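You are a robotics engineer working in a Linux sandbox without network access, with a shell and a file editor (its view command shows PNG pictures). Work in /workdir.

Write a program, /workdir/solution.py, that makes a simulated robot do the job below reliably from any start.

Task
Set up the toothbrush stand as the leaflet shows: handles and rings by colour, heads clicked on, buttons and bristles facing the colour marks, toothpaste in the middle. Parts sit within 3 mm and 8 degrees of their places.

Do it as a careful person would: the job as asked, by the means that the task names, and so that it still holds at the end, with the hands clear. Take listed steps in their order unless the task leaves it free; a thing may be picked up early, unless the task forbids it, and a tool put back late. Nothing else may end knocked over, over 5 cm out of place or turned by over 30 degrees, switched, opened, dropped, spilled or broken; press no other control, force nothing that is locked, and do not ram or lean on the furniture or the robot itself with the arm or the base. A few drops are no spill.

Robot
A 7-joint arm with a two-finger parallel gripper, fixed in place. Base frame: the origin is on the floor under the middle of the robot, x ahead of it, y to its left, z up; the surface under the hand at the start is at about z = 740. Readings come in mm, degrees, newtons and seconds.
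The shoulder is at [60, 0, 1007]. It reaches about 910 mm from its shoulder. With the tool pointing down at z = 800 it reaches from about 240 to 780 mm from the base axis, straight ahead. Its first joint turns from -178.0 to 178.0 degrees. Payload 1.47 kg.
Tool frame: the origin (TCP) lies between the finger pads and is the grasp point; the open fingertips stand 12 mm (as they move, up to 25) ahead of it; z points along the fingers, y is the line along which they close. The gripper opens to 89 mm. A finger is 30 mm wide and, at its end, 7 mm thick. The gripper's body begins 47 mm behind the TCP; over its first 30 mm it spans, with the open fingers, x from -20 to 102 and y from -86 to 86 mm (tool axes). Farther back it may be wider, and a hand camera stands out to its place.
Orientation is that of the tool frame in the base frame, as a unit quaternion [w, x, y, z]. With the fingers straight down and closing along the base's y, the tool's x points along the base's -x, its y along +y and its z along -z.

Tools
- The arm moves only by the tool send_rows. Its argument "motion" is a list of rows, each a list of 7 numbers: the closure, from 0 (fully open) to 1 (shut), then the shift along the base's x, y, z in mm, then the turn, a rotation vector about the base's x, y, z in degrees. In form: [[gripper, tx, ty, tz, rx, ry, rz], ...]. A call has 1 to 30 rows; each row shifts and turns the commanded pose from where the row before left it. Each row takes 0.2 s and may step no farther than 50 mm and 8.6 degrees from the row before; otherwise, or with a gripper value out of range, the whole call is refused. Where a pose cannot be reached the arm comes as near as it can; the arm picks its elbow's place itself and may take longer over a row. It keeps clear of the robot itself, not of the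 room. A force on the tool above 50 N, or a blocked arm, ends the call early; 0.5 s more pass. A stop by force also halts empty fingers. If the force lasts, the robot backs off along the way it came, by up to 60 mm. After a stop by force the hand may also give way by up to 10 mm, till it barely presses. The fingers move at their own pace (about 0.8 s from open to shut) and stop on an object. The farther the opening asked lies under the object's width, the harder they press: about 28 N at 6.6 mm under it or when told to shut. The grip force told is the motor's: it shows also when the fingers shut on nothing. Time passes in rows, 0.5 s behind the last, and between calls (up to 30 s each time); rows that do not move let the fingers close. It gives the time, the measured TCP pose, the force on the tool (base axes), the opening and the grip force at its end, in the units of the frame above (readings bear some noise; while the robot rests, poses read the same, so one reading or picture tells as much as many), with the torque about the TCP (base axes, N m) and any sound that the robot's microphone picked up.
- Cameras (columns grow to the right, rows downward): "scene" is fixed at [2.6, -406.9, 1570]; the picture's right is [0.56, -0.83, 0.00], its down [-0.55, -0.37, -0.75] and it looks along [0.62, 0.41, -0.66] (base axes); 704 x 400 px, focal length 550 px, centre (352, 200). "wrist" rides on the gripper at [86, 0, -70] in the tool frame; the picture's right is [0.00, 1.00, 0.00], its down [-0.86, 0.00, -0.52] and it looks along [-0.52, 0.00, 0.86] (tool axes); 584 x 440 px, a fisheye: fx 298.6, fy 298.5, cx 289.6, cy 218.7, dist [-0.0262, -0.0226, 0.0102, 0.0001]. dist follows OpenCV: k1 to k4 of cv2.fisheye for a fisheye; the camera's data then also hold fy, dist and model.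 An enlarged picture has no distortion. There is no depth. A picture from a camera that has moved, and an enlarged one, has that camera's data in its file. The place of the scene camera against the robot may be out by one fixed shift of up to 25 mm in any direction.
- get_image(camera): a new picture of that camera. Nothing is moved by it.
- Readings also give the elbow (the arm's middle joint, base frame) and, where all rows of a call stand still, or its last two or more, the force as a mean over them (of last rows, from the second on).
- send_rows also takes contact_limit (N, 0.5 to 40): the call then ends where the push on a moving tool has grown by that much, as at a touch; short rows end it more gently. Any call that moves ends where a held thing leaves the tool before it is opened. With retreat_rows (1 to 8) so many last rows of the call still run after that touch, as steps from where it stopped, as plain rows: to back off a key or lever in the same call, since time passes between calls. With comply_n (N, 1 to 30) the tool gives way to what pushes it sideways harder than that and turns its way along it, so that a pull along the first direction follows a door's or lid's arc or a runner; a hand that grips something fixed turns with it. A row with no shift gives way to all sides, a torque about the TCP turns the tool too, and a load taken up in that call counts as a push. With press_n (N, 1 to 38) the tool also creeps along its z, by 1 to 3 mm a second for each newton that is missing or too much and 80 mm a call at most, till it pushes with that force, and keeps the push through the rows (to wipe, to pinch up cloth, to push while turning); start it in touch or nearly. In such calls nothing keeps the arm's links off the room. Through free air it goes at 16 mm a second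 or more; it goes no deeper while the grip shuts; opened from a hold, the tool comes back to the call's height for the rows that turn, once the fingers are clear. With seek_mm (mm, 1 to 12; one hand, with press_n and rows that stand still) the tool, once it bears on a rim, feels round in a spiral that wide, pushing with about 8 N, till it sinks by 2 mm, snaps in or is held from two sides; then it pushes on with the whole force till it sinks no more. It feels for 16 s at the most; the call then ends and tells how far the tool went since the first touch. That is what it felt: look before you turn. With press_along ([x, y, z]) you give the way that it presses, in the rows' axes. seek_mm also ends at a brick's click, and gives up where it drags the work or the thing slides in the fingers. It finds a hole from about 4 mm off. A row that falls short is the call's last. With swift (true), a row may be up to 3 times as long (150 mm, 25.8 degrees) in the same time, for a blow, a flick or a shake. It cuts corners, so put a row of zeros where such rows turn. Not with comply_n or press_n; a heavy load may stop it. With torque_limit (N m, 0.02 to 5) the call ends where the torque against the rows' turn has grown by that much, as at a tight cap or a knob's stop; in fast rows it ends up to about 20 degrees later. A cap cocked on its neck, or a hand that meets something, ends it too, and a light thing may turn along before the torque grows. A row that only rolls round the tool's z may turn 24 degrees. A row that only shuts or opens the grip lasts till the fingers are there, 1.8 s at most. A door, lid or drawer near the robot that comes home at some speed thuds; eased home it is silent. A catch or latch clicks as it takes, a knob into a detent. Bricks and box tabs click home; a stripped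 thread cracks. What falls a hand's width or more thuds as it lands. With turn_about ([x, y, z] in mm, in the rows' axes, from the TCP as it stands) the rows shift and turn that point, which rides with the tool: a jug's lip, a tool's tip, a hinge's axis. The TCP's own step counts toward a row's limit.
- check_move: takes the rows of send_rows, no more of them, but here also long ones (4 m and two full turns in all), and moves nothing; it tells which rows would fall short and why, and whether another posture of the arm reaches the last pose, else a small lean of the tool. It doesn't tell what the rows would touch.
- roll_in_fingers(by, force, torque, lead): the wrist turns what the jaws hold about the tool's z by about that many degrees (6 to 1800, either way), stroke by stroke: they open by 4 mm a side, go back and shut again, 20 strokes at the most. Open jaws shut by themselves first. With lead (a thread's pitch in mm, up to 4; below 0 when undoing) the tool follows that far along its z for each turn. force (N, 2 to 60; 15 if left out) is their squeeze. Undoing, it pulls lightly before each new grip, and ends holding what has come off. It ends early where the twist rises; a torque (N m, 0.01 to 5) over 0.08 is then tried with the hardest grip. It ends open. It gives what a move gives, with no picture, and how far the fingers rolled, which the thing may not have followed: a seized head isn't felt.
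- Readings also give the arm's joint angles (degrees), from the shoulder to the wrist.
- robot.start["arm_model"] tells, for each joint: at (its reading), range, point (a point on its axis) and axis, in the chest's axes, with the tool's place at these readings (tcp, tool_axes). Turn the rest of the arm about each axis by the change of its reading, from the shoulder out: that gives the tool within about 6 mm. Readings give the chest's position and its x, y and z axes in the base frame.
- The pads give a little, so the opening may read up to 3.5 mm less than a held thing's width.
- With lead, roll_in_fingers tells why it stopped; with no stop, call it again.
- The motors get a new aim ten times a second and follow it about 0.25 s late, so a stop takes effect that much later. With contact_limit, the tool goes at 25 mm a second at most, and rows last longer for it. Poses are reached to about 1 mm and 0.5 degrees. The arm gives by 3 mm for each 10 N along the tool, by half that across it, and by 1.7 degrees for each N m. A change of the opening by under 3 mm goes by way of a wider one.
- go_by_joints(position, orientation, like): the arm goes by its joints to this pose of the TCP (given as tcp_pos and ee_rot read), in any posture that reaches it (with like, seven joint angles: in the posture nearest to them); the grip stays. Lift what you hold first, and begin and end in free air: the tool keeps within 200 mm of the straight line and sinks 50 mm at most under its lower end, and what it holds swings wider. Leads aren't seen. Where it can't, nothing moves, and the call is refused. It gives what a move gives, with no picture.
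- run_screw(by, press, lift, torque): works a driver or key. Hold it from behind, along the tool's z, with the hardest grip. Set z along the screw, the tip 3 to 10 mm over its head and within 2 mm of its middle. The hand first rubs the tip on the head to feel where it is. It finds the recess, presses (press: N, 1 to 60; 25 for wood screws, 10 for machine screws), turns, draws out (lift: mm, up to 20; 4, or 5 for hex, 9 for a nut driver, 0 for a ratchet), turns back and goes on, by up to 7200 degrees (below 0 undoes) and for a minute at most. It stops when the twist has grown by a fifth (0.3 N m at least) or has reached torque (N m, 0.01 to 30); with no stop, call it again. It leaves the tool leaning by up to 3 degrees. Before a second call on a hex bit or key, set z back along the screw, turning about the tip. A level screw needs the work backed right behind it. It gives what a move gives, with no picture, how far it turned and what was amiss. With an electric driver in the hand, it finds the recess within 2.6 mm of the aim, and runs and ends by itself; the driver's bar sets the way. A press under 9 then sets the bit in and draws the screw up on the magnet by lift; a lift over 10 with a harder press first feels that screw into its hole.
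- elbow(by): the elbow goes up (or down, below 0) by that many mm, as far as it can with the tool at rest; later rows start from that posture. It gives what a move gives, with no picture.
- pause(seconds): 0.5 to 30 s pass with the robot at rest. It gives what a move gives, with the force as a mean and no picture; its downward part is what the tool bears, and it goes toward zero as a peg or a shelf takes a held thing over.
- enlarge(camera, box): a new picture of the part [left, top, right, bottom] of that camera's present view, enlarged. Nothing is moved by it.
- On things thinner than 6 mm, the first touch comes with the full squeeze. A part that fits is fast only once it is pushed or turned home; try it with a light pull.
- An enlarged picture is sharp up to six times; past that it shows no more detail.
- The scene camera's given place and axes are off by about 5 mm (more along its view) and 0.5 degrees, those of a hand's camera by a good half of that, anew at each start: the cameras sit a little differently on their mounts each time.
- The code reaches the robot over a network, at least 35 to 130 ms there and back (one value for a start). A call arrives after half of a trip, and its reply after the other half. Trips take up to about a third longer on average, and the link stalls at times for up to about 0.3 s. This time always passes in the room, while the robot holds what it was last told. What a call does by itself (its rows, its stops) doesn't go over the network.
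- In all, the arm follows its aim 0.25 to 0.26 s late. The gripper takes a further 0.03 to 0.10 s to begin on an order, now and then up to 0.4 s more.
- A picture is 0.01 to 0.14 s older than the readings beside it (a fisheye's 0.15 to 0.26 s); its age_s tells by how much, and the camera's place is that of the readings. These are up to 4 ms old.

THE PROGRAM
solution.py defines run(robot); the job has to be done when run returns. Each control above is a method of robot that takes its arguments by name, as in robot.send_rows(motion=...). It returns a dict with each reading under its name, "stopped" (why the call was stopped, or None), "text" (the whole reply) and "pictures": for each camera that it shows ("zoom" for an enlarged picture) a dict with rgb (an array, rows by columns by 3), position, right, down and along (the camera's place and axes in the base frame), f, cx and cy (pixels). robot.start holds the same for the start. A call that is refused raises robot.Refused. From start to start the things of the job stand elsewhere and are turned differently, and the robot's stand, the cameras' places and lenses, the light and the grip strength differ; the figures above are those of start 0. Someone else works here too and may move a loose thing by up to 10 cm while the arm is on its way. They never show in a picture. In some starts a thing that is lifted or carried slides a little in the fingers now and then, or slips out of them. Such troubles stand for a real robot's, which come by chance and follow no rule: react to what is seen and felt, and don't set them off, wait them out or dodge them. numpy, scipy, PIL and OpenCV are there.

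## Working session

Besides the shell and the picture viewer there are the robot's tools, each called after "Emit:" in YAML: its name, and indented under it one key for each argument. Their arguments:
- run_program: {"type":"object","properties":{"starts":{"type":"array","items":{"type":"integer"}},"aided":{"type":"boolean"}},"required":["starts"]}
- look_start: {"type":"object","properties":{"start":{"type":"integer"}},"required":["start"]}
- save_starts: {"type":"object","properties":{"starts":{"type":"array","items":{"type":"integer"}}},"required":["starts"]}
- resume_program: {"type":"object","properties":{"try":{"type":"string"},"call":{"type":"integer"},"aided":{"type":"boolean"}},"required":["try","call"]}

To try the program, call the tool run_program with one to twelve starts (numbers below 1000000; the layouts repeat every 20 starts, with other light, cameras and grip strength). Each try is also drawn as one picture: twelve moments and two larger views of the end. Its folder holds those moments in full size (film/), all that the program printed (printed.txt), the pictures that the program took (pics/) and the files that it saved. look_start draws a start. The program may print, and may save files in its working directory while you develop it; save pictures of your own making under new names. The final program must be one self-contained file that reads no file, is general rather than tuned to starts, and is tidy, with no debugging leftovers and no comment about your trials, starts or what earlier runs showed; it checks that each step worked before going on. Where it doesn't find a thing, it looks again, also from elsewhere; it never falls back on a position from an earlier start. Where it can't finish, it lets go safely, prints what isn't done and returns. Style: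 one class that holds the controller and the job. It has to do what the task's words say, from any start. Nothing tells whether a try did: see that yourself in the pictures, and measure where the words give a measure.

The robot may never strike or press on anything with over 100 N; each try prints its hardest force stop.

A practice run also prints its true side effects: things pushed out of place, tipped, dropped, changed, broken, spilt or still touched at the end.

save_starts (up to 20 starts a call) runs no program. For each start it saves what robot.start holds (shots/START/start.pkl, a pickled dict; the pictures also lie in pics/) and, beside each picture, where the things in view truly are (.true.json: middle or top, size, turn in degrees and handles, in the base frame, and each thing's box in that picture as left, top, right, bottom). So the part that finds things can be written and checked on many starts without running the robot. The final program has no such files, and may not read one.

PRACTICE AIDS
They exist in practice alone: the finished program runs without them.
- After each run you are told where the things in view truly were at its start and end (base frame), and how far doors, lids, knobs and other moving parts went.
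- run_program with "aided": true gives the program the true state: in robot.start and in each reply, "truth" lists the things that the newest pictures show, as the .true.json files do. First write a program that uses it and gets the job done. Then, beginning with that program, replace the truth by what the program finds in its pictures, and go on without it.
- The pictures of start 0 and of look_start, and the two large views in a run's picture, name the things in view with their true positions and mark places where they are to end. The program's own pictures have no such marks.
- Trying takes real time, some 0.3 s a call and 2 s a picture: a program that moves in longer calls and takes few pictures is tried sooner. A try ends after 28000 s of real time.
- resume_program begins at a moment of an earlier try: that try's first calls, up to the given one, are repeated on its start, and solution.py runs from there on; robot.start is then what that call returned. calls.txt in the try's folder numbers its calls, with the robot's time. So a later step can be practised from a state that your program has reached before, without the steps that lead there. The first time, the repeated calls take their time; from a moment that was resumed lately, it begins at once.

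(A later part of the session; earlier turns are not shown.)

```bash
cd /workdir; ls; wc -l src/*.py dev/*; cat dev/build.sh; cat src/a_shapes.py
```

```text
dev
pics
runs
shots
solution.py
src
src_015
start0
view
   366 src/a_shapes.py
   357 src/b_vision.py
   135 src/c_plans.py
   890 src/d_job.py
    43 dev/ba0.py
     1 dev/build.sh
    35 dev/cases.py
    21 dev/col.py
    18 dev/common.py
     2 dev/e0.npy
     5 dev/ed.py
    20 dev/ev.py
    10 dev/h.py
    91 dev/lib0.py
     1 dev/m20.sh
    99 dev/mock.py
    12 dev/mont.py
    31 dev/rect.py
    21 dev/t1.py
     9 dev/t10.py
    14 dev/t2.py
     8 dev/t3.py
    13 dev/t4.py
    20 dev/t5.py
    17 dev/t6.py
    13 dev/t7.py
    24 dev/t8.py
    24 dev/t9.py
    80 dev/wrap.py
  2380 total
cd /workdir; cat src/[a-d]_*.py > solution.py; [ "$1" = final ] || cat dev/wrap.py >> solution.py; python -m py_compile solution.py; rm -rf __pycache__
"""Sets up the toothbrush stand: handles, rings, heads, then the toothpaste.

Every thing is a known shape whose pose is found with the wrist camera: first by
a search over colours, then by fitting its outline to enlarged pictures. Grasps
and paths are chosen with a model of the arm and the hand. Lengths are in mm,
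angles in degrees, and poses are 4 x 4 matrices in the base frame.
"""
from functools import lru_cache
from types import SimpleNamespace

import cv2
import numpy as np
from scipy.optimize import linear_sum_assignment
from scipy.spatial import ConvexHull
from scipy.spatial.transform import Rotation

# --------------------------------------------------------------------------- poses

UP = np.array([0.0, 0.0, 1.0])


def pose(position=(0, 0, 0), rotation=np.eye(3)):
    """One pose, or a stack of them."""
    position, rotation = np.asarray(position, float), np.asarray(rotation, float)
    result = np.zeros(np.broadcast_shapes(position.shape[:-1], rotation.shape[:-2]) + (4, 4))
    result[..., :3, :3], result[..., :3, 3], result[..., 3, 3] = rotation, position, 1
    return result


def turn(vector):
    """The rotation matrix of a rotation vector, or of each in a list."""
    return Rotation.from_rotvec(np.asarray(vector, float), degrees=True).as_matrix()


def spin(angle):
    return turn(np.multiply.outer(angle, UP))


def turn_between(first, second):
    """The rotation vector that takes the first pose's axes to the second's."""
    change = second[..., :3, :3] @ np.swapaxes(first[..., :3, :3], -1, -2)
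    return Rotation.from_matrix(change).as_rotvec(degrees=True)


def shifted(start, by):
    return pose(start[..., :3, 3] + by, start[..., :3, :3])


def between(first, second, fractions):
    """Poses on the straight line from the first to the second."""
    fractions = np.asarray(fractions, float)[:, None]
    return pose(first[:3, 3] + fractions * (second[:3, 3] - first[:3, 3]),
                turn(fractions * turn_between(first, second)) @ first[:3, :3])


def carried(frame, points):
    """Points given in a frame, or in each of a stack of frames, in base coordinates."""
    return points @ np.swapaxes(frame[..., :3, :3], -1, -2) + frame[..., None, :3, 3]


def length(vectors):
    return np.sqrt(np.sum(np.square(vectors), axis=-1))


def unit(vectors):
    return vectors / (length(vectors)[..., None] + 1e-12)


def bearing(vectors):
    return np.degrees(np.arctan2(vectors[..., 1], vectors[..., 0]))


def wrapped(angle):
    return (angle + 180) % 360 - 180


def tilt_of(frame):
    return np.degrees(np.arccos(np.clip(frame[..., 2, 2], -1, 1)))


def leaning(azimuth, lean):
    """Tool axes with the fingers leaning from straight down toward an azimuth, camera on top."""
    return spin(azimuth) @ turn(np.multiply.outer(lean, [0, -1, 0])) @ np.diag([1.0, -1.0, -1.0])


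# --------------------------------------------------------------------------- the kit
# A thing's origin is the middle of its foot, z is up, and its front (marks, button,
# bristles) is toward -y. It is drawn from convex pieces, and kept clear of as solids.

COLOURS = ("red", "teal", "purple", "orange")
SOCKETS = (-127.4, -65.7, 65.7, 127.4)
PEGS = (-69.0, -23.0, 23.0, 69.0)
STAND_TOP, SOCKET_FLOOR, SOCKET_RIM, RACK_TOP = 22.0, 22.0, 52.0, 10.0
SHOULDER, NECK_TOP, SHAFT_TOP = 140.0, 149.4, 167.4
BUTTON_Z, BRUSH_Z = 91.8, 64.7
LEAFLET_LEAN = 26.8


def circle(radius, z, corners=32, angles=None):
    angles = np.radians(np.arange(corners) * 360 / corners if angles is None else angles)
    return np.c_[radius * np.cos(angles), radius * np.sin(angles), np.full(len(angles), z)]


def turned(*profile, corners=32):
    """The corners of a turned piece, from (z, radius) pairs."""
    return np.concatenate([circle(radius, z, corners) for z, radius in profile])


def block(xs, ys, zs):
    return np.array([(x, y, z) for x in xs for y in ys for z in zs], float)


def facing_front(points, x, z):
    """Lays a turned piece down so that it points to the front, with its axis at x and z."""
    return np.c_[points[:, 0] + x, -points[:, 2], points[:, 1] + z]


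def piece(colour, corners, weight=1.0, sharp=True):
    """The weight is its say in the search; only sharp outlines are fitted."""
    return SimpleNamespace(colour=colour, corners=corners, weight=weight, sharp=sharp)


def column(colour, *profile, **options):
    return [piece(colour, turned(low, high), **options) for low, high in zip(profile, profile[1:])]


def handle_shape(colour):
    button = facing_front(turned((13.0, 5.5), (14.1, 4.8), (14.8, 2.9), (15.1, 0.5), corners=24), 0, 0)
    pieces = [piece("pale", turned((0, 12), (1.5, 13.5), (35, 13.5)), 0.3, False)]
    pieces += column(colour, (35, 13.5), (50, 13.5), (65, 13.5), (80, 13.5), (100, 13.5), (125, 12.5))
    pieces += [piece("white", button * [1, 1, 1.55] + [0, 0, BUTTON_Z], 2),
               piece("white", turned((125, 12.45), (139, 10.8), (SHOULDER, 9.8))),
               piece("white", turned((SHOULDER, 5.5), (148.4, 5.5), (NECK_TOP, 4.5))),
               piece("steel", turned((NECK_TOP, 2), (166, 2), (SHAFT_TOP, 1.1)), 0, False)]
    return pieces, [(0, 0, 13.5, 0, 125), (0, 0, 12, 125, SHOULDER), (0, 0, 5.5, SHOULDER, NECK_TOP),
                    (0, 0, 2.5, NECK_TOP, SHAFT_TOP)], []


def ring_shape(colour):
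    section = ((0, 7.2), (0, 9.4), (0.6, 10), (8.4, 10), (9, 9.4), (9, 7.2), (8.3, 6.5), (0.7, 6.5))
    pieces = [piece(colour, np.concatenate([circle(r, z, angles=start + np.array([0, 7.5, 15]))
                                            for z, r in section]))
              for start in range(0, 360, 15)]
    return pieces, [(0, 0, 10, 0, 9)], []


def head_shape(_):
    pieces = [piece("white", turned((0, 6.7), (0.5, 7.2), (10, 7.2)))]
    pieces += column("white", (10, 7.2), (25, 5.4), (40, 3.6), (58, 3.15))
    pieces += [piece("white", facing_front(turned((-3.5, 5.7), (-2.4, 6.75), (3.4, 6.75)), 0, BRUSH_Z)),
               piece("tufts", facing_front(turned((3.4, 4.4), (10.8, 4.4)), 0, BRUSH_Z), 0, False)]
    tuft = turned((3.4, 1.1), (10.8, 1.1), corners=6)
    for number, (x, z, _) in enumerate(circle(5.3, 0, 12)):
        colour, weight = ("bristle", 3) if number % 2 else ("tufts", 0)
        pieces.append(piece(colour, facing_front(tuft, x, BRUSH_Z + z), weight, weight > 0))
    return pieces, [(0, 0, 7.2, 0, 22), (0, 0, 5.5, 22, 40), (0, 0, 3.6, 40, 58), (0, -3.5, 9, 57.5, 72)], []


def paste_shape(_):
    pieces = [piece("pale", turned((0, 16.5), (1.5, 18), (31, 18)), 0.3, False)]
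    pieces += column("green", (31, 18.05), (46, 18.05), weight=2)
    pieces += column("white", (46, 18), (68, 18), (90, 18), (112, 18))
    pieces += [piece("green", turned((112, 17.5), (128, 17.5), (138, 14.6), (140, 13), (142, 6)), 2)]
    return pieces, [(0, 0, 18, 0, 142)], []


MARKS = np.array([block((x - 14, x + 14), (-39, -26), (STAND_TOP + 0.4, STAND_TOP + 0.6)) for x in SOCKETS])


def stand_shape(mark_colours):
    base = ((-160, 160), (-45, 45), (0, STAND_TOP))
    sockets = [(x, 0, 18.5, STAND_TOP, SOCKET_RIM) for x in SOCKETS] + [(0, 0, 23, STAND_TOP, 46)]
    pieces = [piece("dark", block((x, x + 40), *base[1:]), 1, False) for x in range(-160, 160, 40)]
    pieces += [piece("dark", turned((low, r), (high, r)) + [x, y, 0], 0.3, False) for x, y, r, low, high in sockets]
    pieces += [piece(colour, corners, 12) for corners, colour in zip(MARKS, mark_colours)]
    return pieces, sockets, [(np.eye(3), base)]


def rack_shape(_):
    base = ((-90, 90), (-25, 25), (0, RACK_TOP))
    pieces = [piece("blue", block((x, x + 30), *base[1:])) for x in range(-90, 90, 30)]
    return pieces, [(x, 0, 2, RACK_TOP, 22) for x in PEGS], [(np.eye(3), base)]


def leaflet_shape(_):
    """The strip of bare table in front of it belongs to its look."""
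    lean = turn([-LEAFLET_LEAN, 0, 0])
    pieces = [piece("paper", block((x, x + 70), (0, 3), (z, z + 59.4)) @ lean.T, 1, False)
              for x in range(-210, 210, 70) for z in np.arange(5) * 59.4]
    pieces += [piece("wood", block((x, x + 70), (-12, -2), (0, 0.1)), 15, False) for x in range(-210, 210, 70)]
    return pieces, [], [(lean, ((-230, 230), (-6, 60), (0, 300))), (np.eye(3), ((-230, 230), (-6, 193), (0, 5)))]


SHAPES = dict(handle=handle_shape, ring=ring_shape, head=head_shape, paste=paste_shape,
              stand=stand_shape, rack=rack_shape, leaflet=leaflet_shape)
# The diameter where a part is gripped and on which it lies, and its height.
WIDTH = dict(handle=27.0, ring=20.0, head=14.4, paste=36.0)
HEIGHT = dict(handle=SHAFT_TOP, ring=9.0, head=72.0, paste=142.0)
FRONTED = ("handle", "head")


def surface_probes(pieces, count=260):
    """Points spread over the outside of the pieces, with their normals and colours."""
    random = np.random.default_rng(0)
    hulls = [ConvexHull(part.corners) for part in pieces]
    total = sum(hull.area * part.weight for part, hull in zip(pieces, hulls))
    points, normals, colours = [], [], []
    for part, hull in zip(pieces, hulls):
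        faces = part.corners[hull.simplices]
        areas = length(np.cross(faces[:, 1] - faces[:, 0], faces[:, 2] - faces[:, 0]))
        draws = int(8 * count * hull.area * part.weight / total)
        chosen = random.choice(len(faces), draws, p=areas / areas.sum())
        spots = np.einsum("nk,nkd->nd", random.dirichlet(np.ones(3), draws), faces[chosen])
        outward = hull.equations[chosen, :3]
        bare = np.ones(draws, bool)
        for other in hulls:
            bare &= ((spots + 0.1 * outward) @ other.equations[:, :3].T + other.equations[:, 3]).max(axis=1) > 0
        points += list(spots[bare])
        normals += list(outward[bare])
        colours += [part.colour] * int(bare.sum())
    kept = random.permutation(len(points))[:count]
    return np.array(points)[kept], np.array(normals)[kept], np.array(colours)[kept]


@lru_cache(maxsize=None)
def shape_of(kind, colour=None):
    """Cylinders are (x, y, radius, low, high); boxes are (axes, ranges along them)."""
    pieces, cylinders, boxes = SHAPES[kind](colour)
    points, normals, colours = surface_probes(pieces)
    corners = np.concatenate([part.corners for part in pieces])
    middle = (corners.min(axis=0) + corners.max(axis=0)) / 2
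    skin = [circle(radius, z, 6) + [x, y, 0] for x, y, radius, low, high in cylinders
            for z in np.linspace(low, high, int((high - low) / 14) + 2)]
    return SimpleNamespace(pieces=pieces, cylinders=cylinders, boxes=boxes, corners=corners, middle=middle,
                           reach=length(corners - middle).max() + 60 * (kind == "leaflet"),
                           skin=np.concatenate(skin or [corners]), points=points, normals=normals, colours=colours)


def new_thing(kind, colour=None):
    """A thing sits at a seat in its host's frame, or on the table. A lost thing's pose is only a guess."""
    name = f"{colour} {kind}" if colour in COLOURS else kind
    return SimpleNamespace(kind=kind, colour=colour, name=name, shape=shape_of(kind, colour),
                           pose=None, host=None, seat=None, lost=True, faced=False, stops=0)


def rests_on(thing, base):
    return thing.host is not None and (thing.host is base or rests_on(thing.host, base))


def middle_of(thing):
    return carried(thing.pose, thing.shape.middle[None])[0]


def distance_to(thing, points):
    """Distances from points to a thing's cylinders, and to its boxes."""
    local = (points - thing.pose[:3, 3]) @ thing.pose[:3, :3]
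    round_parts, flat_parts = np.full((2,) + points.shape[:-1], np.inf)
    for x, y, radius, low, high in thing.shape.cylinders:
        across = np.hypot(local[..., 0] - x, local[..., 1] - y) - radius
        along = np.maximum(low - local[..., 2], local[..., 2] - high)
        gap = np.hypot(np.maximum(across, 0), np.maximum(along, 0)) + np.minimum(np.maximum(across, along), 0)
        round_parts = np.minimum(round_parts, gap)
    for axes, ranges in thing.shape.boxes:
        low, high = np.transpose(ranges)
        outside = np.maximum(low - local @ axes, local @ axes - high)
        flat_parts = np.minimum(flat_parts, length(np.maximum(outside, 0)) + np.minimum(outside.max(axis=-1), 0))
    return round_parts, flat_parts


# --------------------------------------------------------------------------- the hand and the arm

FULL_OPENING = 89.0
FINGER_HALF_WIDTH = 15.0
WRIST_BACK = 247.0
LEAST_BEND = 38.0
CAMERA_PLACE = np.array([86.0, 0.0, -70.0])
CAMERA_AXES = np.array([[0, 1, 0], [-0.856, 0, -0.517], [-0.517, 0, 0.856]])


def finger_joints(opening):
    """The linkage of one finger as (y, z) in the tool frame: tip, inner joint, outer joint, knuckle."""
    swing = np.arcsin((opening / 2 - 9) / 55)
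    outer = np.array([opening / 2 + 26, 55 * np.cos(swing) - 91])
    knuckle = np.array([35 + 51 * np.sin(swing + 0.43), 51 * np.cos(swing + 0.43) - 91])
    return outer + [-26, 61], outer + [-15, 15], outer, knuckle


def hand_pieces(opening):
    """The hand as the wrist camera sees it."""
    tip, inner, outer, knuckle = finger_joints(opening)
    finger = [block((-16, 16), tip[0] + np.array([0.5, 7.5]), tip[1] + np.array([-40, 0])),
              block((-9, 9), tip[0] + np.array([7.5, 14.5]), tip[1] + np.array([-45, -8]))]
    for first, second, half_width in ((inner, outer, 9), (outer, knuckle, 7), (inner, (20, -76), 14)):
        finger.append(np.concatenate([circle(7.5, x, 8)[:, [2, 0, 1]] + [0, *joint]
                                      for x in (-half_width, half_width) for joint in (first, second)]))
    body = [block((-21, 25), (y, y + 26), (-60, -46)) for y in range(-52, 52, 26)]
    return [corners * [1, side, 1] for corners in finger for side in (1, -1)] + body


def hand_balls(opening):
    """The hand as rows of (x, y, z, radius), and how many of them, at the front, are finger plates."""
    tip, inner, outer, knuckle = finger_joints(opening)
    plate = [(x, tip[0] + y, tip[1] - z, 0) for x in (-15, -5, 5, 15) for y in (0, 7.5) for z in (0, 13, 26, 40)]
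    links = [(x, tip[0] + 10.5, tip[1] - z, 4) for x in (-5, 5) for z in (12, 22, 32, 42)]
    for first, second, xs in ((inner, outer, (-2, 2)), (outer, knuckle, (0,)), (knuckle, (35, -91), (0,)),
                              (inner, (20, -76), (-7, 7))):
        links += [(x, y, z, 7.5) for x in xs for y, z in np.linspace(first, second, 5)]
    fingers = [(x, side * y, z, r) for x, y, z, r in plate + links for side in (1, -1)]
    body = [(x, y, -57, 10) for x in (-14, 0, 14) for y in np.linspace(-41, 41, 7)]
    body += [(0, y * (51 - r), z, r) for z, r in ((-73, 28), (-90, 31), (-110, 34), (-135, 38)) for y in (-1, 0, 1)]
    body += [(0, 0, -165, 42), (0, -45, -166, 14), (0, 45, -166, 14)]
    body += [(-46, y, z, 13) for y in (-8, 8) for z in (-90, -101, -112)]
    body += [(91, 0, -83, 22)] + [(x, 0, z, 9) for x, z in np.linspace((42, -118), (74, -97), 4)]
    return np.array(fingers + body, float), 2 * len(plate)


def arm_chain(start):
    model, chest = start["arm_model"], pose(start["chest position"], np.transpose(start["chest axes"]))
    return SimpleNamespace(at=np.array(model["at"]), limits=np.array(model["range"]),
                           points=carried(chest, np.array(model["point"])),
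                           axes=unit(np.array(model["axis"]) @ chest[:3, :3].T),
                           tool=chest @ pose(model["tcp"], np.transpose(model["tool_axes"])))


def forward(chain, joints):
    """For a stack of postures: the tool's poses, and a point on and the direction of each joint's axis."""
    moved, points, axes = np.broadcast_to(np.eye(4), (len(joints), 4, 4)), [], []
    for point, axis, angle in zip(chain.points, chain.axes, (joints - chain.at).T):
        points.append(moved[:, :3, :3] @ point + moved[:, :3, 3])
        axes.append(moved[:, :3, :3] @ axis)
        rotation = turn(np.outer(angle, axis))
        moved = moved @ pose(point - rotation @ point, rotation)
    return moved @ chain.tool, np.stack(points, axis=1), np.stack(axes, axis=1)


def inverse(chain, targets):
    """Elbow-up postures for a stack of tool poses, and whether each is reached with room to spare."""
    heading = bearing(targets[:, :3, 3] - WRIST_BACK * targets[:, :3, 2] - chain.points[0])
    joints = np.tile([0.0, 20, 0, 100, 0, 50, 0], (len(targets), 1))
    joints[:, 0] = heading
    joints[:, 6] = wrapped(heading - bearing(-targets[:, :3, 1]) + 90)
    low, high = chain.limits.T + [[8], [-8]]
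    low[3] = LEAST_BEND
    for step in range(24):
        tools, points, axes = forward(chain, joints)
        error = np.c_[targets[:, :3, 3] - tools[:, :3, 3], 300 * np.radians(turn_between(tools, targets))]
        jacobian = np.concatenate([np.cross(axes, tools[:, None, :3, 3] - points), 300 * axes], axis=2)
        pull = np.zeros_like(joints)
        pull[:, 2] = -0.5 * np.radians(joints[:, 2]) * (step < 17)
        rest = error - np.einsum("njk,nj->nk", jacobian, pull)
        gram = np.swapaxes(jacobian, 1, 2) @ jacobian + 100 * np.eye(6)
        change = np.degrees(pull + (jacobian @ np.linalg.solve(gram, rest[..., None]))[..., 0])
        joints = np.clip(joints + change / np.maximum(1, np.abs(change).max(axis=1, keepdims=True) / 20), low, high)
    return joints, length(error) < 1


def arm_balls(chain, joints):
    """The wrist and the forearm as balls: their middles for each posture, and their radii."""
    tools, points, axes = forward(chain, joints)
    wrist, elbow = points[:, 5], points[:, 3]
    middles = [tools[:, :3, 3] - back * tools[:, :3, 2] for back in (195, 235, 260)]
    middles += [wrist + side * axes[:, 5] for side in (-35, 35)]
    middles += [wrist - back * axes[:, 4] for back in (50, 110, 170, 230, 290)] + [elbow]
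    return np.stack(middles, axis=1), np.array([46, 48, 48, 50, 50, 66, 60, 56, 56, 60, 85.0])
```

```bash
cd /workdir; cat src/b_vision.py src/c_plans.py
```

```text
# --------------------------------------------------------------------------- pictures

# Hue, half the hue's range, least and most saturation, least and most brightness. Hue and
# saturation are of log colour ratios about white; brightness is the log of that over the wood's.
TONES = dict(red=(-10, 27, 0.3, 9, -9, 9), orange=(-62, 26, 0.46, 9, -0.6, 9), wood=(-60, 32, 0.21, 0.6, -9, 9),
             green=(-133, 32, 0.15, 9, -9, 9), teal=(-177, 29, 0.17, 9, -9, 9), blue=(135, 35, 0.06, 0.3, -0.5, 9),
             bristle=(145, 42, 0.24, 9, -9, 9), purple=(55, 42, 0.16, 9, -9, 9), white=(0, 999, -9, 0.19, -0.35, 9),
             paper=(0, 999, -9, 0.17, -9, 9), pale=(0, 999, -9, 0.3, -0.6, 9), dark=(0, 999, -9, 0.2, -9, -0.15))
WHITE_FROM_WOOD = np.array([-0.19, 0.25])


def log_colour(rgb):
    logs = np.log(np.asarray(rgb, np.float32) + 4)
    return np.stack([logs[..., 0] - logs[..., 1], logs[..., 2] - logs[..., 1], logs.max(axis=-1)], axis=-1)


def neutral_of(rgb):
    """White's colour ratios and the wood's brightness, from a picture that mostly shows the table."""
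    height, width = rgb.shape[:2]
    pixels = rgb[height // 5:height * 3 // 5, width // 4:width * 3 // 4].reshape(-1, 3)
    logs = log_colour(pixels)
    warmth = logs[:, 0] - logs[:, 1]
    wood = np.abs(warmth - np.percentile(warmth, 70)) < 0.12
    unclipped = wood & (pixels[:, 0] <= max(250, np.percentile(pixels[wood, 0], 10)))
    return np.r_[np.median(logs[unclipped, :2], axis=0) + WHITE_FROM_WOOD, np.median(logs[wood, 2])]


def likeness(colour, tones):
    """From 0 to 1, how much each of the tones (log colours less the neutral) looks like a colour."""
    if colour == "mark":
        return np.max([likeness(each, tones) for each in COLOURS], axis=0)
    hue, spread, least, most, darkest, brightest = TONES[colour]
    saturation = np.hypot(tones[..., 0], tones[..., 1])
    margins = ((spread - np.abs(wrapped(bearing(tones) - hue))) / 14,
               (saturation - least) / (0.04 + 0.12 * max(least, 0)), (most - saturation) / 0.07,
               (tones[..., 2] - darkest) / 0.25, (brightest - tones[..., 2]) / 0.25)
    return np.clip(0.5 + np.min(margins, axis=0), 0, 1)


def new_view(picture, neutral, tool, opening):
    """The exposure changes from picture to picture, so brightness is taken against the wood in each."""
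    tones = (log_colour(picture["rgb"]) - neutral).astype(np.float32)
    wood = tones[::6, ::6, 2][likeness("wood", tones[::6, ::6]) > 0.5]
    if len(wood) > 600:
        tones[..., 2] -= np.median(wood)
    return SimpleNamespace(picture=picture, tool=tool, opening=opening, tones=tones, maps={}, origin=None, axes=None)


def aim_view(view, mount):
    """Places a view's camera, given the error of its mount (a shift and a turn in its own axes)."""
    picture = view.picture
    axes = Rotation.from_matrix([picture["right"], picture["down"], picture["along"]]).as_matrix()
    view.origin, view.axes = picture["position"] + mount[:3] @ axes, turn(mount[3:]) @ axes


def printed(view):
    """From 0 to 1, how much fine dark detail there is round each pixel."""
    brightness = view.tones[..., 2]
    ink = cv2.morphologyEx(brightness, cv2.MORPH_BLACKHAT, np.ones((9, 9))) > 0.12
    return np.clip(cv2.blur(ink.astype(np.float32), (71, 71)) / 0.05, 0, 1)


def without_glare(view):
    """A view's tones, scaled so that the wood nearby has its usual saturation; glare washes both out alike."""
    small = view.tones[::8, ::8]
    saturation = length(small[..., :2])
    warm = ((np.abs(bearing(small) - TONES["wood"][0]) < 30) & (saturation > 0.14) & (saturation < 0.45)).astype(float)
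    usual = length(WHITE_FROM_WOOD)
    local = cv2.GaussianBlur(warm * (saturation - usual), (0, 0), 9) / (cv2.GaussianBlur(warm, (0, 0), 9) + 0.02)
    scale = cv2.resize(usual / np.clip(usual + local, 0.2, 0.36), view.tones.shape[1::-1])
    return view.tones * np.stack([scale, scale, np.ones_like(scale)], axis=-1)


def colour_map(view, colour):
    if colour not in view.maps:
        view.maps[colour] = likeness(colour, without_glare(view) if colour == "orange" else view.tones)
        if colour == "paper":
            view.maps[colour] *= printed(view)
        if colour == "white":
            view.maps[colour] *= 1 - colour_map(view, "blue")
    return view.maps[colour]


def bent(angle, dist):
    square = angle * angle
    return angle * (1 + square * (dist[0] + square * (dist[1] + square * (dist[2] + square * dist[3]))))


def project(view, points):
    """The pixels (column, row) at which points appear."""
    picture, local = view.picture, (points - view.origin) @ view.axes.T
    if "dist" in picture:
        off_axis = np.hypot(local[..., 0], local[..., 1]) + 1e-9
        scale = bent(np.minimum(np.arctan2(off_axis, local[..., 2]), 1.5), picture["dist"]) / off_axis
    else:
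        scale = 1 / np.maximum(local[..., 2], 1)
    focal = [picture["f"], picture.get("fy", picture["f"])]
    return local[..., :2] * scale[..., None] * focal + [picture["cx"] - 0.5, picture["cy"] - 0.5]


def rays(view, pixels):
    picture = view.picture
    flat = (pixels - [picture["cx"] - 0.5, picture["cy"] - 0.5]) / picture["f"]
    if "dist" in picture:
        angles = np.linspace(0, 1.4, 200)
        flat = unit(flat) * np.tan(np.interp(length(flat), bent(angles, picture["dist"]), angles))[:, None]
    return unit(np.c_[flat, np.ones(len(flat))] @ view.axes)


def draw(view, things, hand=True):
    """Paints the hand and the things, far to near.

    Returns a picture of piece numbers (-1 where there is none) and, for each number,
    the thing (None for the hand), its piece, and the outline as pixels and as points.
    """
    height, width = view.tones.shape[:2]
    items = [(None, piece("hand", corners), view.tool) for corners in hand_pieces(view.opening) if hand]
    items += [(thing, part, thing.pose) for thing in things for part in thing.shape.pieces]
    drawn = []
    for thing, part, frame in items:
        points = carried(frame, part.corners)
        if ((points - view.origin) @ view.axes[2]).min() < 8:
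            continue
        pixels = project(view, points)
        if (pixels.max(axis=0) < 0).any() or (pixels.min(axis=0) > (width, height)).any():
            continue
        hull = cv2.convexHull(pixels.astype(np.float32), returnPoints=False)[:, 0]
        underlay = thing is not None and thing.shape.boxes and part.corners[:, 2].max() <= STAND_TOP + 1
        depth = 1e5 - part.corners[:, 2].max() if underlay else length(points.mean(axis=0) - view.origin)
        drawn.append((depth, thing, part, pixels[hull], points[hull]))
    drawn = [entry[1:] for entry in sorted(drawn, key=lambda entry: -entry[0])]
    numbers = np.full((height, width), -1, np.int16)
    for number, (_, _, pixels, _) in enumerate(drawn):
        cv2.fillConvexPoly(numbers, np.round(pixels * 16).astype(np.int32), number, shift=4)
    return numbers, drawn


def open_ground(view, thing, drawing, anywhere=False, through=("dark", "blue")):
    """Where in a view a thing could show: not where the drawing has the hand or other things, but for some colours."""
    numbers, drawn = drawing
    reach = np.inf if anywhere else length(middle_of(thing) - view.origin) + 10
    hides = [owner is not thing and length(points.mean(axis=0) - view.origin) < reach and part.colour not in through
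             for owner, part, _, points in drawn]
    covered = np.array(hides + [False])[numbers] | (view.picture["rgb"].max(axis=-1) < 12)
    ground = cv2.dilate(covered.astype(np.uint8), np.ones((3, 3))) == 0
    ground[[0, -1]], ground[:, [0, -1]] = False, False
    return ground


def sampled(image, pixels):
    """An image's values at the nearest pixels, or at its border."""
    columns = np.clip(pixels[..., 0] + 0.5, 0, image.shape[1] - 1).astype(int)
    return image[np.clip(pixels[..., 1] + 0.5, 0, image.shape[0] - 1).astype(int), columns]


def wood_round(spots, radius, views, things=()):
    """How much of a level circle round each spot shows as bare wood in some view, or lies by one of the things."""
    points = spots[:, None] + circle(radius, 0, 12)
    wood = [sampled(np.pad(colour_map(view, "wood"), 1), project(view, points) + 1) for view in views]
    return np.max(wood + [np.minimum(*distance_to(thing, points)) < 8 for thing in things], axis=0).mean(axis=1)


def agreement(shape, poses, views, grounds):
    """For each pose: how well the views' colours agree with the shape (up to 1), and in how many views' worth.

    The shape's colours should show within its outline, and should not go on just outside it.
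    """
    all_points = carried(poses, shape.points)
    all_normals = shape.normals @ np.swapaxes(poses[:, :3, :3], 1, 2)
    total, seen = np.zeros((2, len(poses)))
    for view, ground in zip(views, grounds):
        framed = sampled(ground, project(view, all_points[:, ::10])).any(axis=1)
        points, normals = all_points[framed], all_normals[framed]
        distance = length(view.origin - points)
        facing = np.sum(normals * (view.origin - points), axis=-1) / distance
        inside, rim = np.where(facing > 0.25, facing, 0), np.abs(facing) <= 0.25
        pixels = project(view, points + normals * (rim * (1.5 + 2 * distance / view.picture["f"]))[..., None])
        like, wood, shown = np.zeros(facing.shape), sampled(colour_map(view, "wood"), pixels), sampled(ground, pixels)
        for colour in set(shape.colours):
            like[:, shape.colours == colour] = sampled(colour_map(view, colour), pixels[:, shape.colours == colour])
        inside = inside * shown / (inside.sum(axis=1, keepdims=True) + 5)
        spill = np.sum(like * rim * shown, axis=1, keepdims=True) / (np.sum(rim * shown, axis=1, keepdims=True) + 3)
        votes = like * (shape.colours != "wood") - (1 - like) * (0.4 + 0.6 * wood) - 0.8 * spill
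        total[framed] += np.sum(inside * votes, axis=1)
        seen[framed] += inside.sum(axis=1)
    return total / (seen + 0.2), seen


def climb(shape, poses, views, grounds, jitter, random, frame=np.eye(3)):
    """Improves candidate poses by ever smaller random changes; returns the best and its agreement.

    The jitter is along and about the frame's axes, and lastly about the thing's own axis.
    """
    for step in range(9):
        scores, seen = agreement(shape, poses, views, grounds)
        best = poses[np.argsort(-scores * np.sqrt(seen + 0.1))[:max(4, 40 >> step)]]
        parents = best[np.arange(200) % len(best)]
        noise = random.normal(size=(200, 7)) * jitter * 0.72 ** step * random.uniform(0.2, 1.2, (200, 1))
        rotations = turn(noise[:, 3:6] @ frame.T) @ parents[:, :3, :3] @ spin(noise[:, 6])
        middles = carried(parents, shape.middle[None])[:, 0] + noise[:, :3] @ frame.T
        poses = np.concatenate([best, pose(middles - rotations @ shape.middle, rotations)])
    return best[0], agreement(shape, best[:1], views, grounds)[0][0]


def face_front(thing, views, grounds):
    """Spins a handle or a head till its button or bristles lie where they show; returns how well they do."""
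    colour = "white" if thing.kind == "handle" else "bristle"
    start, scores = thing.pose, []
    angles = np.arange(0, 360, 10.0)
    for angle in angles:
        thing.pose, score = start @ pose(rotation=spin(angle)), 0.0
        for view, ground in zip(views, grounds):
            numbers, drawn = draw(view, [thing], hand=False)
            front = np.array([part.colour == colour and part.weight > 1 for _, part, _, _ in drawn] + [False])
            pixel_area = (length(middle_of(thing) - view.origin) / view.picture["f"]) ** 2
            score += np.sum(colour_map(view, colour)[front[numbers] & ground] - 0.3) * pixel_area
        scores.append(score)
    thing.pose = start @ pose(rotation=spin(angles[np.argmax(scores)]))
    return max(scores)


def seed_poses(shape, colour, attitudes, views, grounds, random):
    """Turns each attitude at random, and slides it till one of its points of a colour meets a pixel of it."""
    origins, directions = [], []
    for view, ground in zip(views, grounds):
        mask = ((colour_map(view, colour) > 0.6) & ground).astype(np.uint8)
        _, blobs, stats, _ = cv2.connectedComponentsWithStats(mask)
        area = stats[blobs[rows, columns], cv2.CC_STAT_AREA]
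        kept = (area >= 5) & (random.random(len(area)) < 30 / area ** 0.7)
        directions.append(rays(view, np.c_[columns, rows][kept]))
        origins.append(np.tile(view.origin, (kept.sum(), 1)))
    origins, directions = np.concatenate(origins), np.concatenate(directions)
    downward = np.flatnonzero(directions[:, 2] < -0.25)
    if not len(downward):
        return attitudes[:0]
    chosen = random.choice(downward, len(attitudes))
    poses = pose(rotation=spin(random.uniform(0, 360, len(attitudes)))) @ attitudes
    sights = directions[chosen]
    own = np.flatnonzero(shape.colours == colour)[None].repeat(len(poses), axis=0)
    facing = np.einsum("npd,nd->np", shape.normals[own], np.einsum("nij,ni->nj", poses[:, :3, :3], -sights))
    probes = own[np.arange(len(poses)), np.argmax(facing * random.random(facing.shape), axis=1)]
    spots = np.einsum("nij,nj->ni", poses[:, :3, :3], shape.points[probes]) + poses[:, :3, 3]
    hits = origins[chosen] + sights * ((spots[:, 2] - origins[chosen, 2]) / sights[:, 2])[:, None]
    return shifted(poses, hits - spots)


def outline(view, thing, others):
    """Points on the visible colour edges of a thing, their outward normals in the picture, and their colours."""
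    numbers, drawn = draw(view, others + [thing])
    height, width = numbers.shape
    colours = np.array([part.colour for _, part, _, _ in drawn] + ["none"])
    own = np.array([owner is thing for owner, *_ in drawn] + [False])
    step = max(2.5, view.picture["f"] / length(middle_of(thing) - view.origin))
    found = [(np.zeros((0, 3)), np.zeros((0, 2)), colours[:0])]
    for number, (owner, part, pixels, points) in enumerate(drawn):
        if owner is not thing or not part.sharp:
            continue
        sides = np.roll(pixels, -1, axis=0) - pixels
        ends = np.cumsum(length(sides))
        along = np.arange(step / 2, ends[-1], step)
        side = np.searchsorted(ends, along)
        share = 1 - ((ends[side] - along) / length(sides)[side])[:, None]
        spots = points[side] + share * (np.roll(points, -1, axis=0) - points)[side]
        normals = unit(sides[side]) @ [[0, -1], [1, 0]]
        near = np.round(project(view, spots)[:, None] + normals[:, None] * [[-2], [2], [3.5]]).astype(int)
        framed = ((near > 2) & (near < (width - 3, height - 3))).all(axis=(1, 2))
        shown = numbers[np.clip(near[..., 1], 0, height - 1), np.clip(near[..., 0], 0, width - 1)]
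        alike = colours[shown] == part.colour
        kept = framed & own[shown[:, 0]] & alike[:, 0] & ~alike[:, 1:].any(axis=1) & (shown[:, 1] < number)
        found.append((spots[kept], normals[kept], colours[np.full(kept.sum(), number)]))
    return [np.concatenate(column_) for column_ in zip(*found)]


def edge_strengths(view, pixels, normals, colours, reach):
    """Along each normal: the offsets at which the given colour seems to end, and how clearly it does."""
    offsets = np.arange(-reach - 3, reach + 4)
    lines = pixels[:, None] + normals[:, None] * offsets[:, None]
    tones = 0
    for across in (-1, 0, 1):
        spots = (lines + across * normals[:, None, ::-1] * [1, -1]).astype(np.float32)
        tones = tones + cv2.remap(view.tones, spots, None, cv2.INTER_LINEAR, borderMode=cv2.BORDER_REPLICATE) / 3
    like = np.zeros(tones.shape[:2])
    for colour in set(colours):
        like[colours == colour] = likeness("pale" if colour == "white" else colour, tones[colours == colour])
    rgb = np.exp(tones[..., 2:] + np.stack([tones[..., 0], 0 * like, tones[..., 1]], axis=-1)
                 - np.maximum(0, tones[..., :2].max(axis=-1, keepdims=True)))
    slope = length(rgb[:, 2:] - rgb[:, :-2])
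    before, here, after = slope[:, 1:-3], slope[:, 2:-2], slope[:, 3:-1]
    change = length((tones[:, 5:-1] - tones[:, 1:-5]) * [1.5, 1.5, 1])
    ending = np.where((colours == "white")[:, None], 1, 1 - 0.9 * like[:, 6:])
    strengths = ((here > before) & (here >= after)) * np.clip(change / 0.2 - 0.25, 0, 1) * like[:, :-6] * ending
    peaks = np.clip(0.5 * (before - after) / np.minimum(before - 2 * here + after, -1e-9), -0.5, 0.5)
    return offsets[3:-3] + peaks, strengths


def edge_terms(view, thing, others, frame, pivot, search):
    """A view's edge candidates in mm, and how each edge moves with the unknowns.

    These are the thing's pose, the camera's mount, and small errors in the shape's size and stoutness.
    """
    points, normals, colours = outline(view, thing, others)
    if len(points) < 8:
        return None
    pixels = project(view, points)
    slopes = np.stack([np.sum((project(view, points + 0.01 * axis) - pixels) * normals, axis=1) / 0.01
                       for axis in np.eye(3)], axis=1)
    scale = length(slopes)
    offsets, strengths = edge_strengths(view, pixels, normals, colours, int(np.clip(search * scale.mean(), 3, 45)))
    slopes /= scale[:, None]
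    local, local_slopes = (points - view.origin) @ view.axes.T, slopes @ view.axes.T
    jacobian = np.c_[slopes @ frame, np.radians(np.cross(points - pivot, slopes)) @ frame,
                     -local_slopes, np.radians(np.cross(local, local_slopes)),
                     np.sum(slopes * (points - middle_of(thing)), axis=1) / thing.shape.reach, np.ones(len(points))]
    return SimpleNamespace(offsets=offsets / scale[:, None], strengths=strengths, jacobian=jacobian,
                           noise=0.1 + 0.25 / scale.mean())


def fit(thing, views, others, freedom, frame=np.eye(3), pivot=None, search=4.0, mount=None):
    """Moves a thing till its outline lies on the edges in the views.

    The freedom tells how far it may be off along and about the frame's axes through the pivot.
    A given mount error is refined along with it. Returns the share of the outline that met an edge.
    """
    start = thing.pose
    pivot = middle_of(thing) if pivot is None else pivot
    stiffness = 1 / np.square(np.r_[freedom, [1e-5] * 6 if mount is None else [4, 4, 4, 0.5, 0.5, 0.5], 0.25, 0.12])
    state = np.r_[np.zeros(6), np.zeros(6) if mount is None else mount, 0, 0]
    share = 0.0
    for widths in ((0.6, 0.45, 0.3, 0.2), (0.25, 0.15, 0.1, 0), (0.1, 0, 0), (0, 0)):
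        terms = [edge_terms(view, thing, others, frame, pivot + frame @ state[:3], search * (0.4 + 1.5 * widths[0]))
                 for view in views]
        terms = [term for term in terms if term]
        if not terms:
            break
        change = np.zeros(len(state))
        for width in np.repeat(widths, 2):
            normal, pull, met = np.diag(stiffness), -stiffness * (state + change), []
            for term in terms:
                misses = term.offsets - (term.jacobian @ change)[:, None]
                weights = term.strengths * np.exp(-0.5 * (misses / max(width * search, 2 * term.noise)) ** 2)
                met.append(weights.max(axis=1))
                weights /= (weights.sum(axis=1, keepdims=True) + 0.15) * term.noise ** 2 * 24
                normal += term.jacobian.T @ (term.jacobian * weights.sum(axis=1)[:, None])
                pull += term.jacobian.T @ (weights * misses).sum(axis=1)
            change += np.linalg.solve(normal, pull)
            share = np.concatenate(met).mean()
        state[:12] += change[:12]
        rotation = turn(frame @ state[3:6])
        thing.pose = pose(pivot + frame @ state[:3] - rotation @ pivot, rotation) @ start
        if mount is not None:
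            mount[:] = state[6:12]
            for view in views:
                aim_view(view, mount)
    return share


# --------------------------------------------------------------------------- grasps and clearances

# Ways to grip a standing part: the fingers' lean from its axis, how far above its foot their lowest
# corner is, how far its axis lies ahead of that corner, and a cost.
STANDING_GRIPS = dict(handle=((30, 100, 7, 0), (18, 100, 10.5, 0.1), (45, 100, 2, 0.2), (60, 100, -3, 0.8)),
                      ring=((15, 2, 8, 0), (25, 2, 4, 0.1), (35, 2, 1.7, 0.4), (45, 2, 0, 1.2)),
                      head=((20, 2.5, 5.6, 0), (30, 2.5, 2.7, 0.1), (40, 2.5, 0.8, 0.3), (50, 2.5, -0.5, 1.2)),
                      paste=((30, 88, 7, 0.5), (45, 84, 2, 0), (60, 84, -3, 0.1), (75, 84, -8, 0.5)))
# For a lying part: how far past its axis the fingers may reach, and where along it their corner may be.
LYING_DEPTHS = dict(handle=(11.5, 7), ring=(8, 5), head=(5, 3.5), paste=(14, 8))
LYING_STATIONS = dict(handle=(40, 88, 10), ring=(1.5,), head=(2.5,), paste=(60, 95, 20))
# How deep a part goes onto or into its host, and over how much of that it is a close fit.
DEPTH = dict(handle=30.0, ring=SHAFT_TOP - SHOULDER, head=SHAFT_TOP - NECK_TOP, paste=26.0)
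ENTERED = dict(handle=18.0, ring=4.5, head=13.5, paste=18.0)
# Where a head rests on its handle till it is clicked on.
LOOSE_SEAT = (0, 0, NECK_TOP + 6)
# How far a held part may have slid down in the fingers.
SLIDES = dict(handle=(0, 4, 8, 12, 16), ring=(0, 3), head=(0, 3, 6, 9), paste=(0, 4, 8, 12, 16))
# What a seated part may be seen to be off by: sideways, in height, in tilt and in spin.
TOLERANCES = dict(handle=(2.5, 2.5, 5, 5), ring=(2.5, 4, 5, 5), head=(2.5, 2.5, 5, 5), paste=(2.5, 2.5, 5, 5))
APPROACH = dict(handle=80.0, ring=50.0, head=85.0, paste=80.0)
# By how much the open fingers are wider than a part; at a head they have to pass its bristles.
PICK_GAP = dict(handle=14.0, ring=14.0, head=18.0, paste=14.0)
RELEASE_GAP = dict(handle=10.0, ring=10.0, head=18.0, paste=10.0)
LEAST_GAP, LIFT_GAP, TRAVEL_GAP = 3.5, 15.0, 28.0
TURNS = np.arange(0, 360, 10.0)
# A head's foot has eight flats; gripped anywhere else, it spins in the fingers.
HEAD_FLATS = np.arange(22.5, 360, 45)


def lying(part):
    return tilt_of(part.pose) > 45


def axis_frame(axis, side):
    """Axes with a given z, and y as near to a given direction as that allows."""
    across = unit(np.cross(side, axis))
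    return np.c_[across, np.cross(axis, across), axis]


def laid_down(downward):
    """The rotation of a part that lies with a given direction of its own facing down."""
    return turn([0, 90, 0]) @ spin(-bearing(downward))


def clicked(part):
    """Whether a part is a head that has snapped down onto a handle's neck."""
    return part.kind == "head" and bool(part.host) and part.host.kind == "handle" and part.seat[2] < NECK_TOP + 1


def righted(ring):
    """Of a ring's two alike poses, the one whose top faces up or, on its edge, away from the robot."""
    upward = UP if abs(ring[2, 2]) > 0.7 else ring[:3, 3] * [1, 1, 0]
    return ring if ring[:3, 2] @ upward > 0 else ring @ pose(UP * HEIGHT["ring"], turn([180, 0, 0]))


def grasps_of(part):
    """Tool poses in the part's own frame, and their costs."""
    if lying(part):
        leans = range(78, 120, 10) if part.kind == "ring" else range(45, 140, 15)
        grips = [(lean, low, 2 * FINGER_HALF_WIDTH * max(0, np.cos(np.radians(lean))) - depth,
                  abs(lean - 60) / 80 + 0.3 * far + 0.8 * shallow)
                 for lean in leans for far, low in enumerate(LYING_STATIONS[part.kind])
                 for shallow, depth in enumerate(LYING_DEPTHS[part.kind])]
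        azimuths = bearing(-part.pose[2, :3]) + np.array([0, -12, 12, -30, 30])
    else:
        grips, azimuths = STANDING_GRIPS[part.kind], HEAD_FLATS if part.kind == "head" else TURNS
    azimuth, lean, low, ahead, cost = np.array([(azimuth, *grip) for grip in grips for azimuth in azimuths]).T
    rotations = leaning(azimuth, lean)
    corners = np.einsum("nij,nj->ni", spin(azimuth), np.c_[-ahead, 0 * low, low])
    tip = finger_joints(WIDTH[part.kind])[0][1]
    grasps = pose(corners - rotations @ [-FINGER_HALF_WIDTH, 0, tip], rotations)
    if not lying(part):
        return grasps, cost
    cost = cost + np.abs(azimuth - azimuths[0]) / 20
    return np.concatenate([grasps, grasps @ pose(rotation=spin(180.0))]), np.r_[cost, cost + 0.5]


def drawn_back(tools, distance):
    return shifted(tools, -distance * tools[..., :3, 2])


def gaps_of(points, radii, things, table, slack=0.0, hosts=()):
    """For each set of balls, the least gap to the table and the things.

    The slack is added where a ball may come close: to flat supports, and to the hosts.
    """
    radii, slack = (np.broadcast_to(each, points.shape[:-1]) for each in (radii, slack))
    gaps = np.minimum(points[..., 2] - table - radii + slack, 60)
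    for thing in things:
        near = length(points - middle_of(thing)) - radii < thing.shape.reach + 60
        if near.any():
            round_parts, flat_parts = distance_to(thing, points[near])
            round_parts += slack[near] * any(thing is host for host in hosts)
            gaps[near] = np.minimum(gaps[near], np.minimum(round_parts, flat_parts + slack[near]) - radii[near])
    return gaps.min(axis=-1)


def hand_gaps(tools, opening, things, table, hosts=None):
    """With hosts given, the finger plates are at work and may come close to them and to the table."""
    balls, plates = hand_balls(opening)
    slack = 9.0 * (np.arange(len(balls)) < plates) * (hosts is not None)
    return gaps_of(carried(tools, balls[:, :3]), balls[:, 3], things, table, slack, hosts or ())


def strain_of(joints, reached):
    """The cost of postures: stretched or folded far, near the end of the roll, or with the wrist nearly straight."""
    cost = (joints[:, 6] / 130) ** 4 + (np.maximum(0, 35 - joints[:, 5]) / 22) ** 2
    cost += (np.maximum(0, 68 - joints[:, 3]) / 14) ** 2 + 3 * (joints[:, 3] < 48)
    cost += (np.maximum(0, 10 - joints[:, 1]) / 35) ** 2 + (np.maximum(0, joints[:, 3] - 136) / 12) ** 2
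    return np.where(reached & (joints[:, 5] > 12), cost, np.inf)


def crowding_of(gaps, wanted=18.0, least=LEAST_GAP):
    return np.where(gaps > least, 3 * (np.maximum(0, wanted - gaps) / (wanted - least)) ** 2, np.inf)


def paced(path, gaps):
    """Picks one pose a row from a fine path: slow near things and at both ends."""
    steps = length(np.diff(path[:, :3, 3], axis=0))
    turns = length(turn_between(path[:-1], path[1:]))
    done = np.cumsum(steps + 4 * turns)
    speeds = np.minimum(5 + 0.7 * np.maximum(gaps[1:], 0), np.sqrt(50 + 22 * np.minimum(done, done[-1] - done)))
    times = np.r_[0, np.cumsum(np.maximum(steps, 6 * turns) / np.minimum(speeds, 45) + 1e-9)]
    marks = np.interp(np.linspace(0, times[-1], int(times[-1]) + 2)[1:], times, np.arange(len(path)))
    lower = np.minimum(marks.astype(int), len(path) - 2)
    return np.concatenate([between(path[index], path[index + 1], [mark - index]) for index, mark in zip(lower, marks)])


def straight(first, second, step):
    """Poses from the first (left out) to the second, at most a step apart."""
    span = max(length(second[:3, 3] - first[:3, 3]), 6 * length(turn_between(first, second)))
    return between(first, second, np.linspace(0, 1, int(span / step) + 2)[1:])
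```

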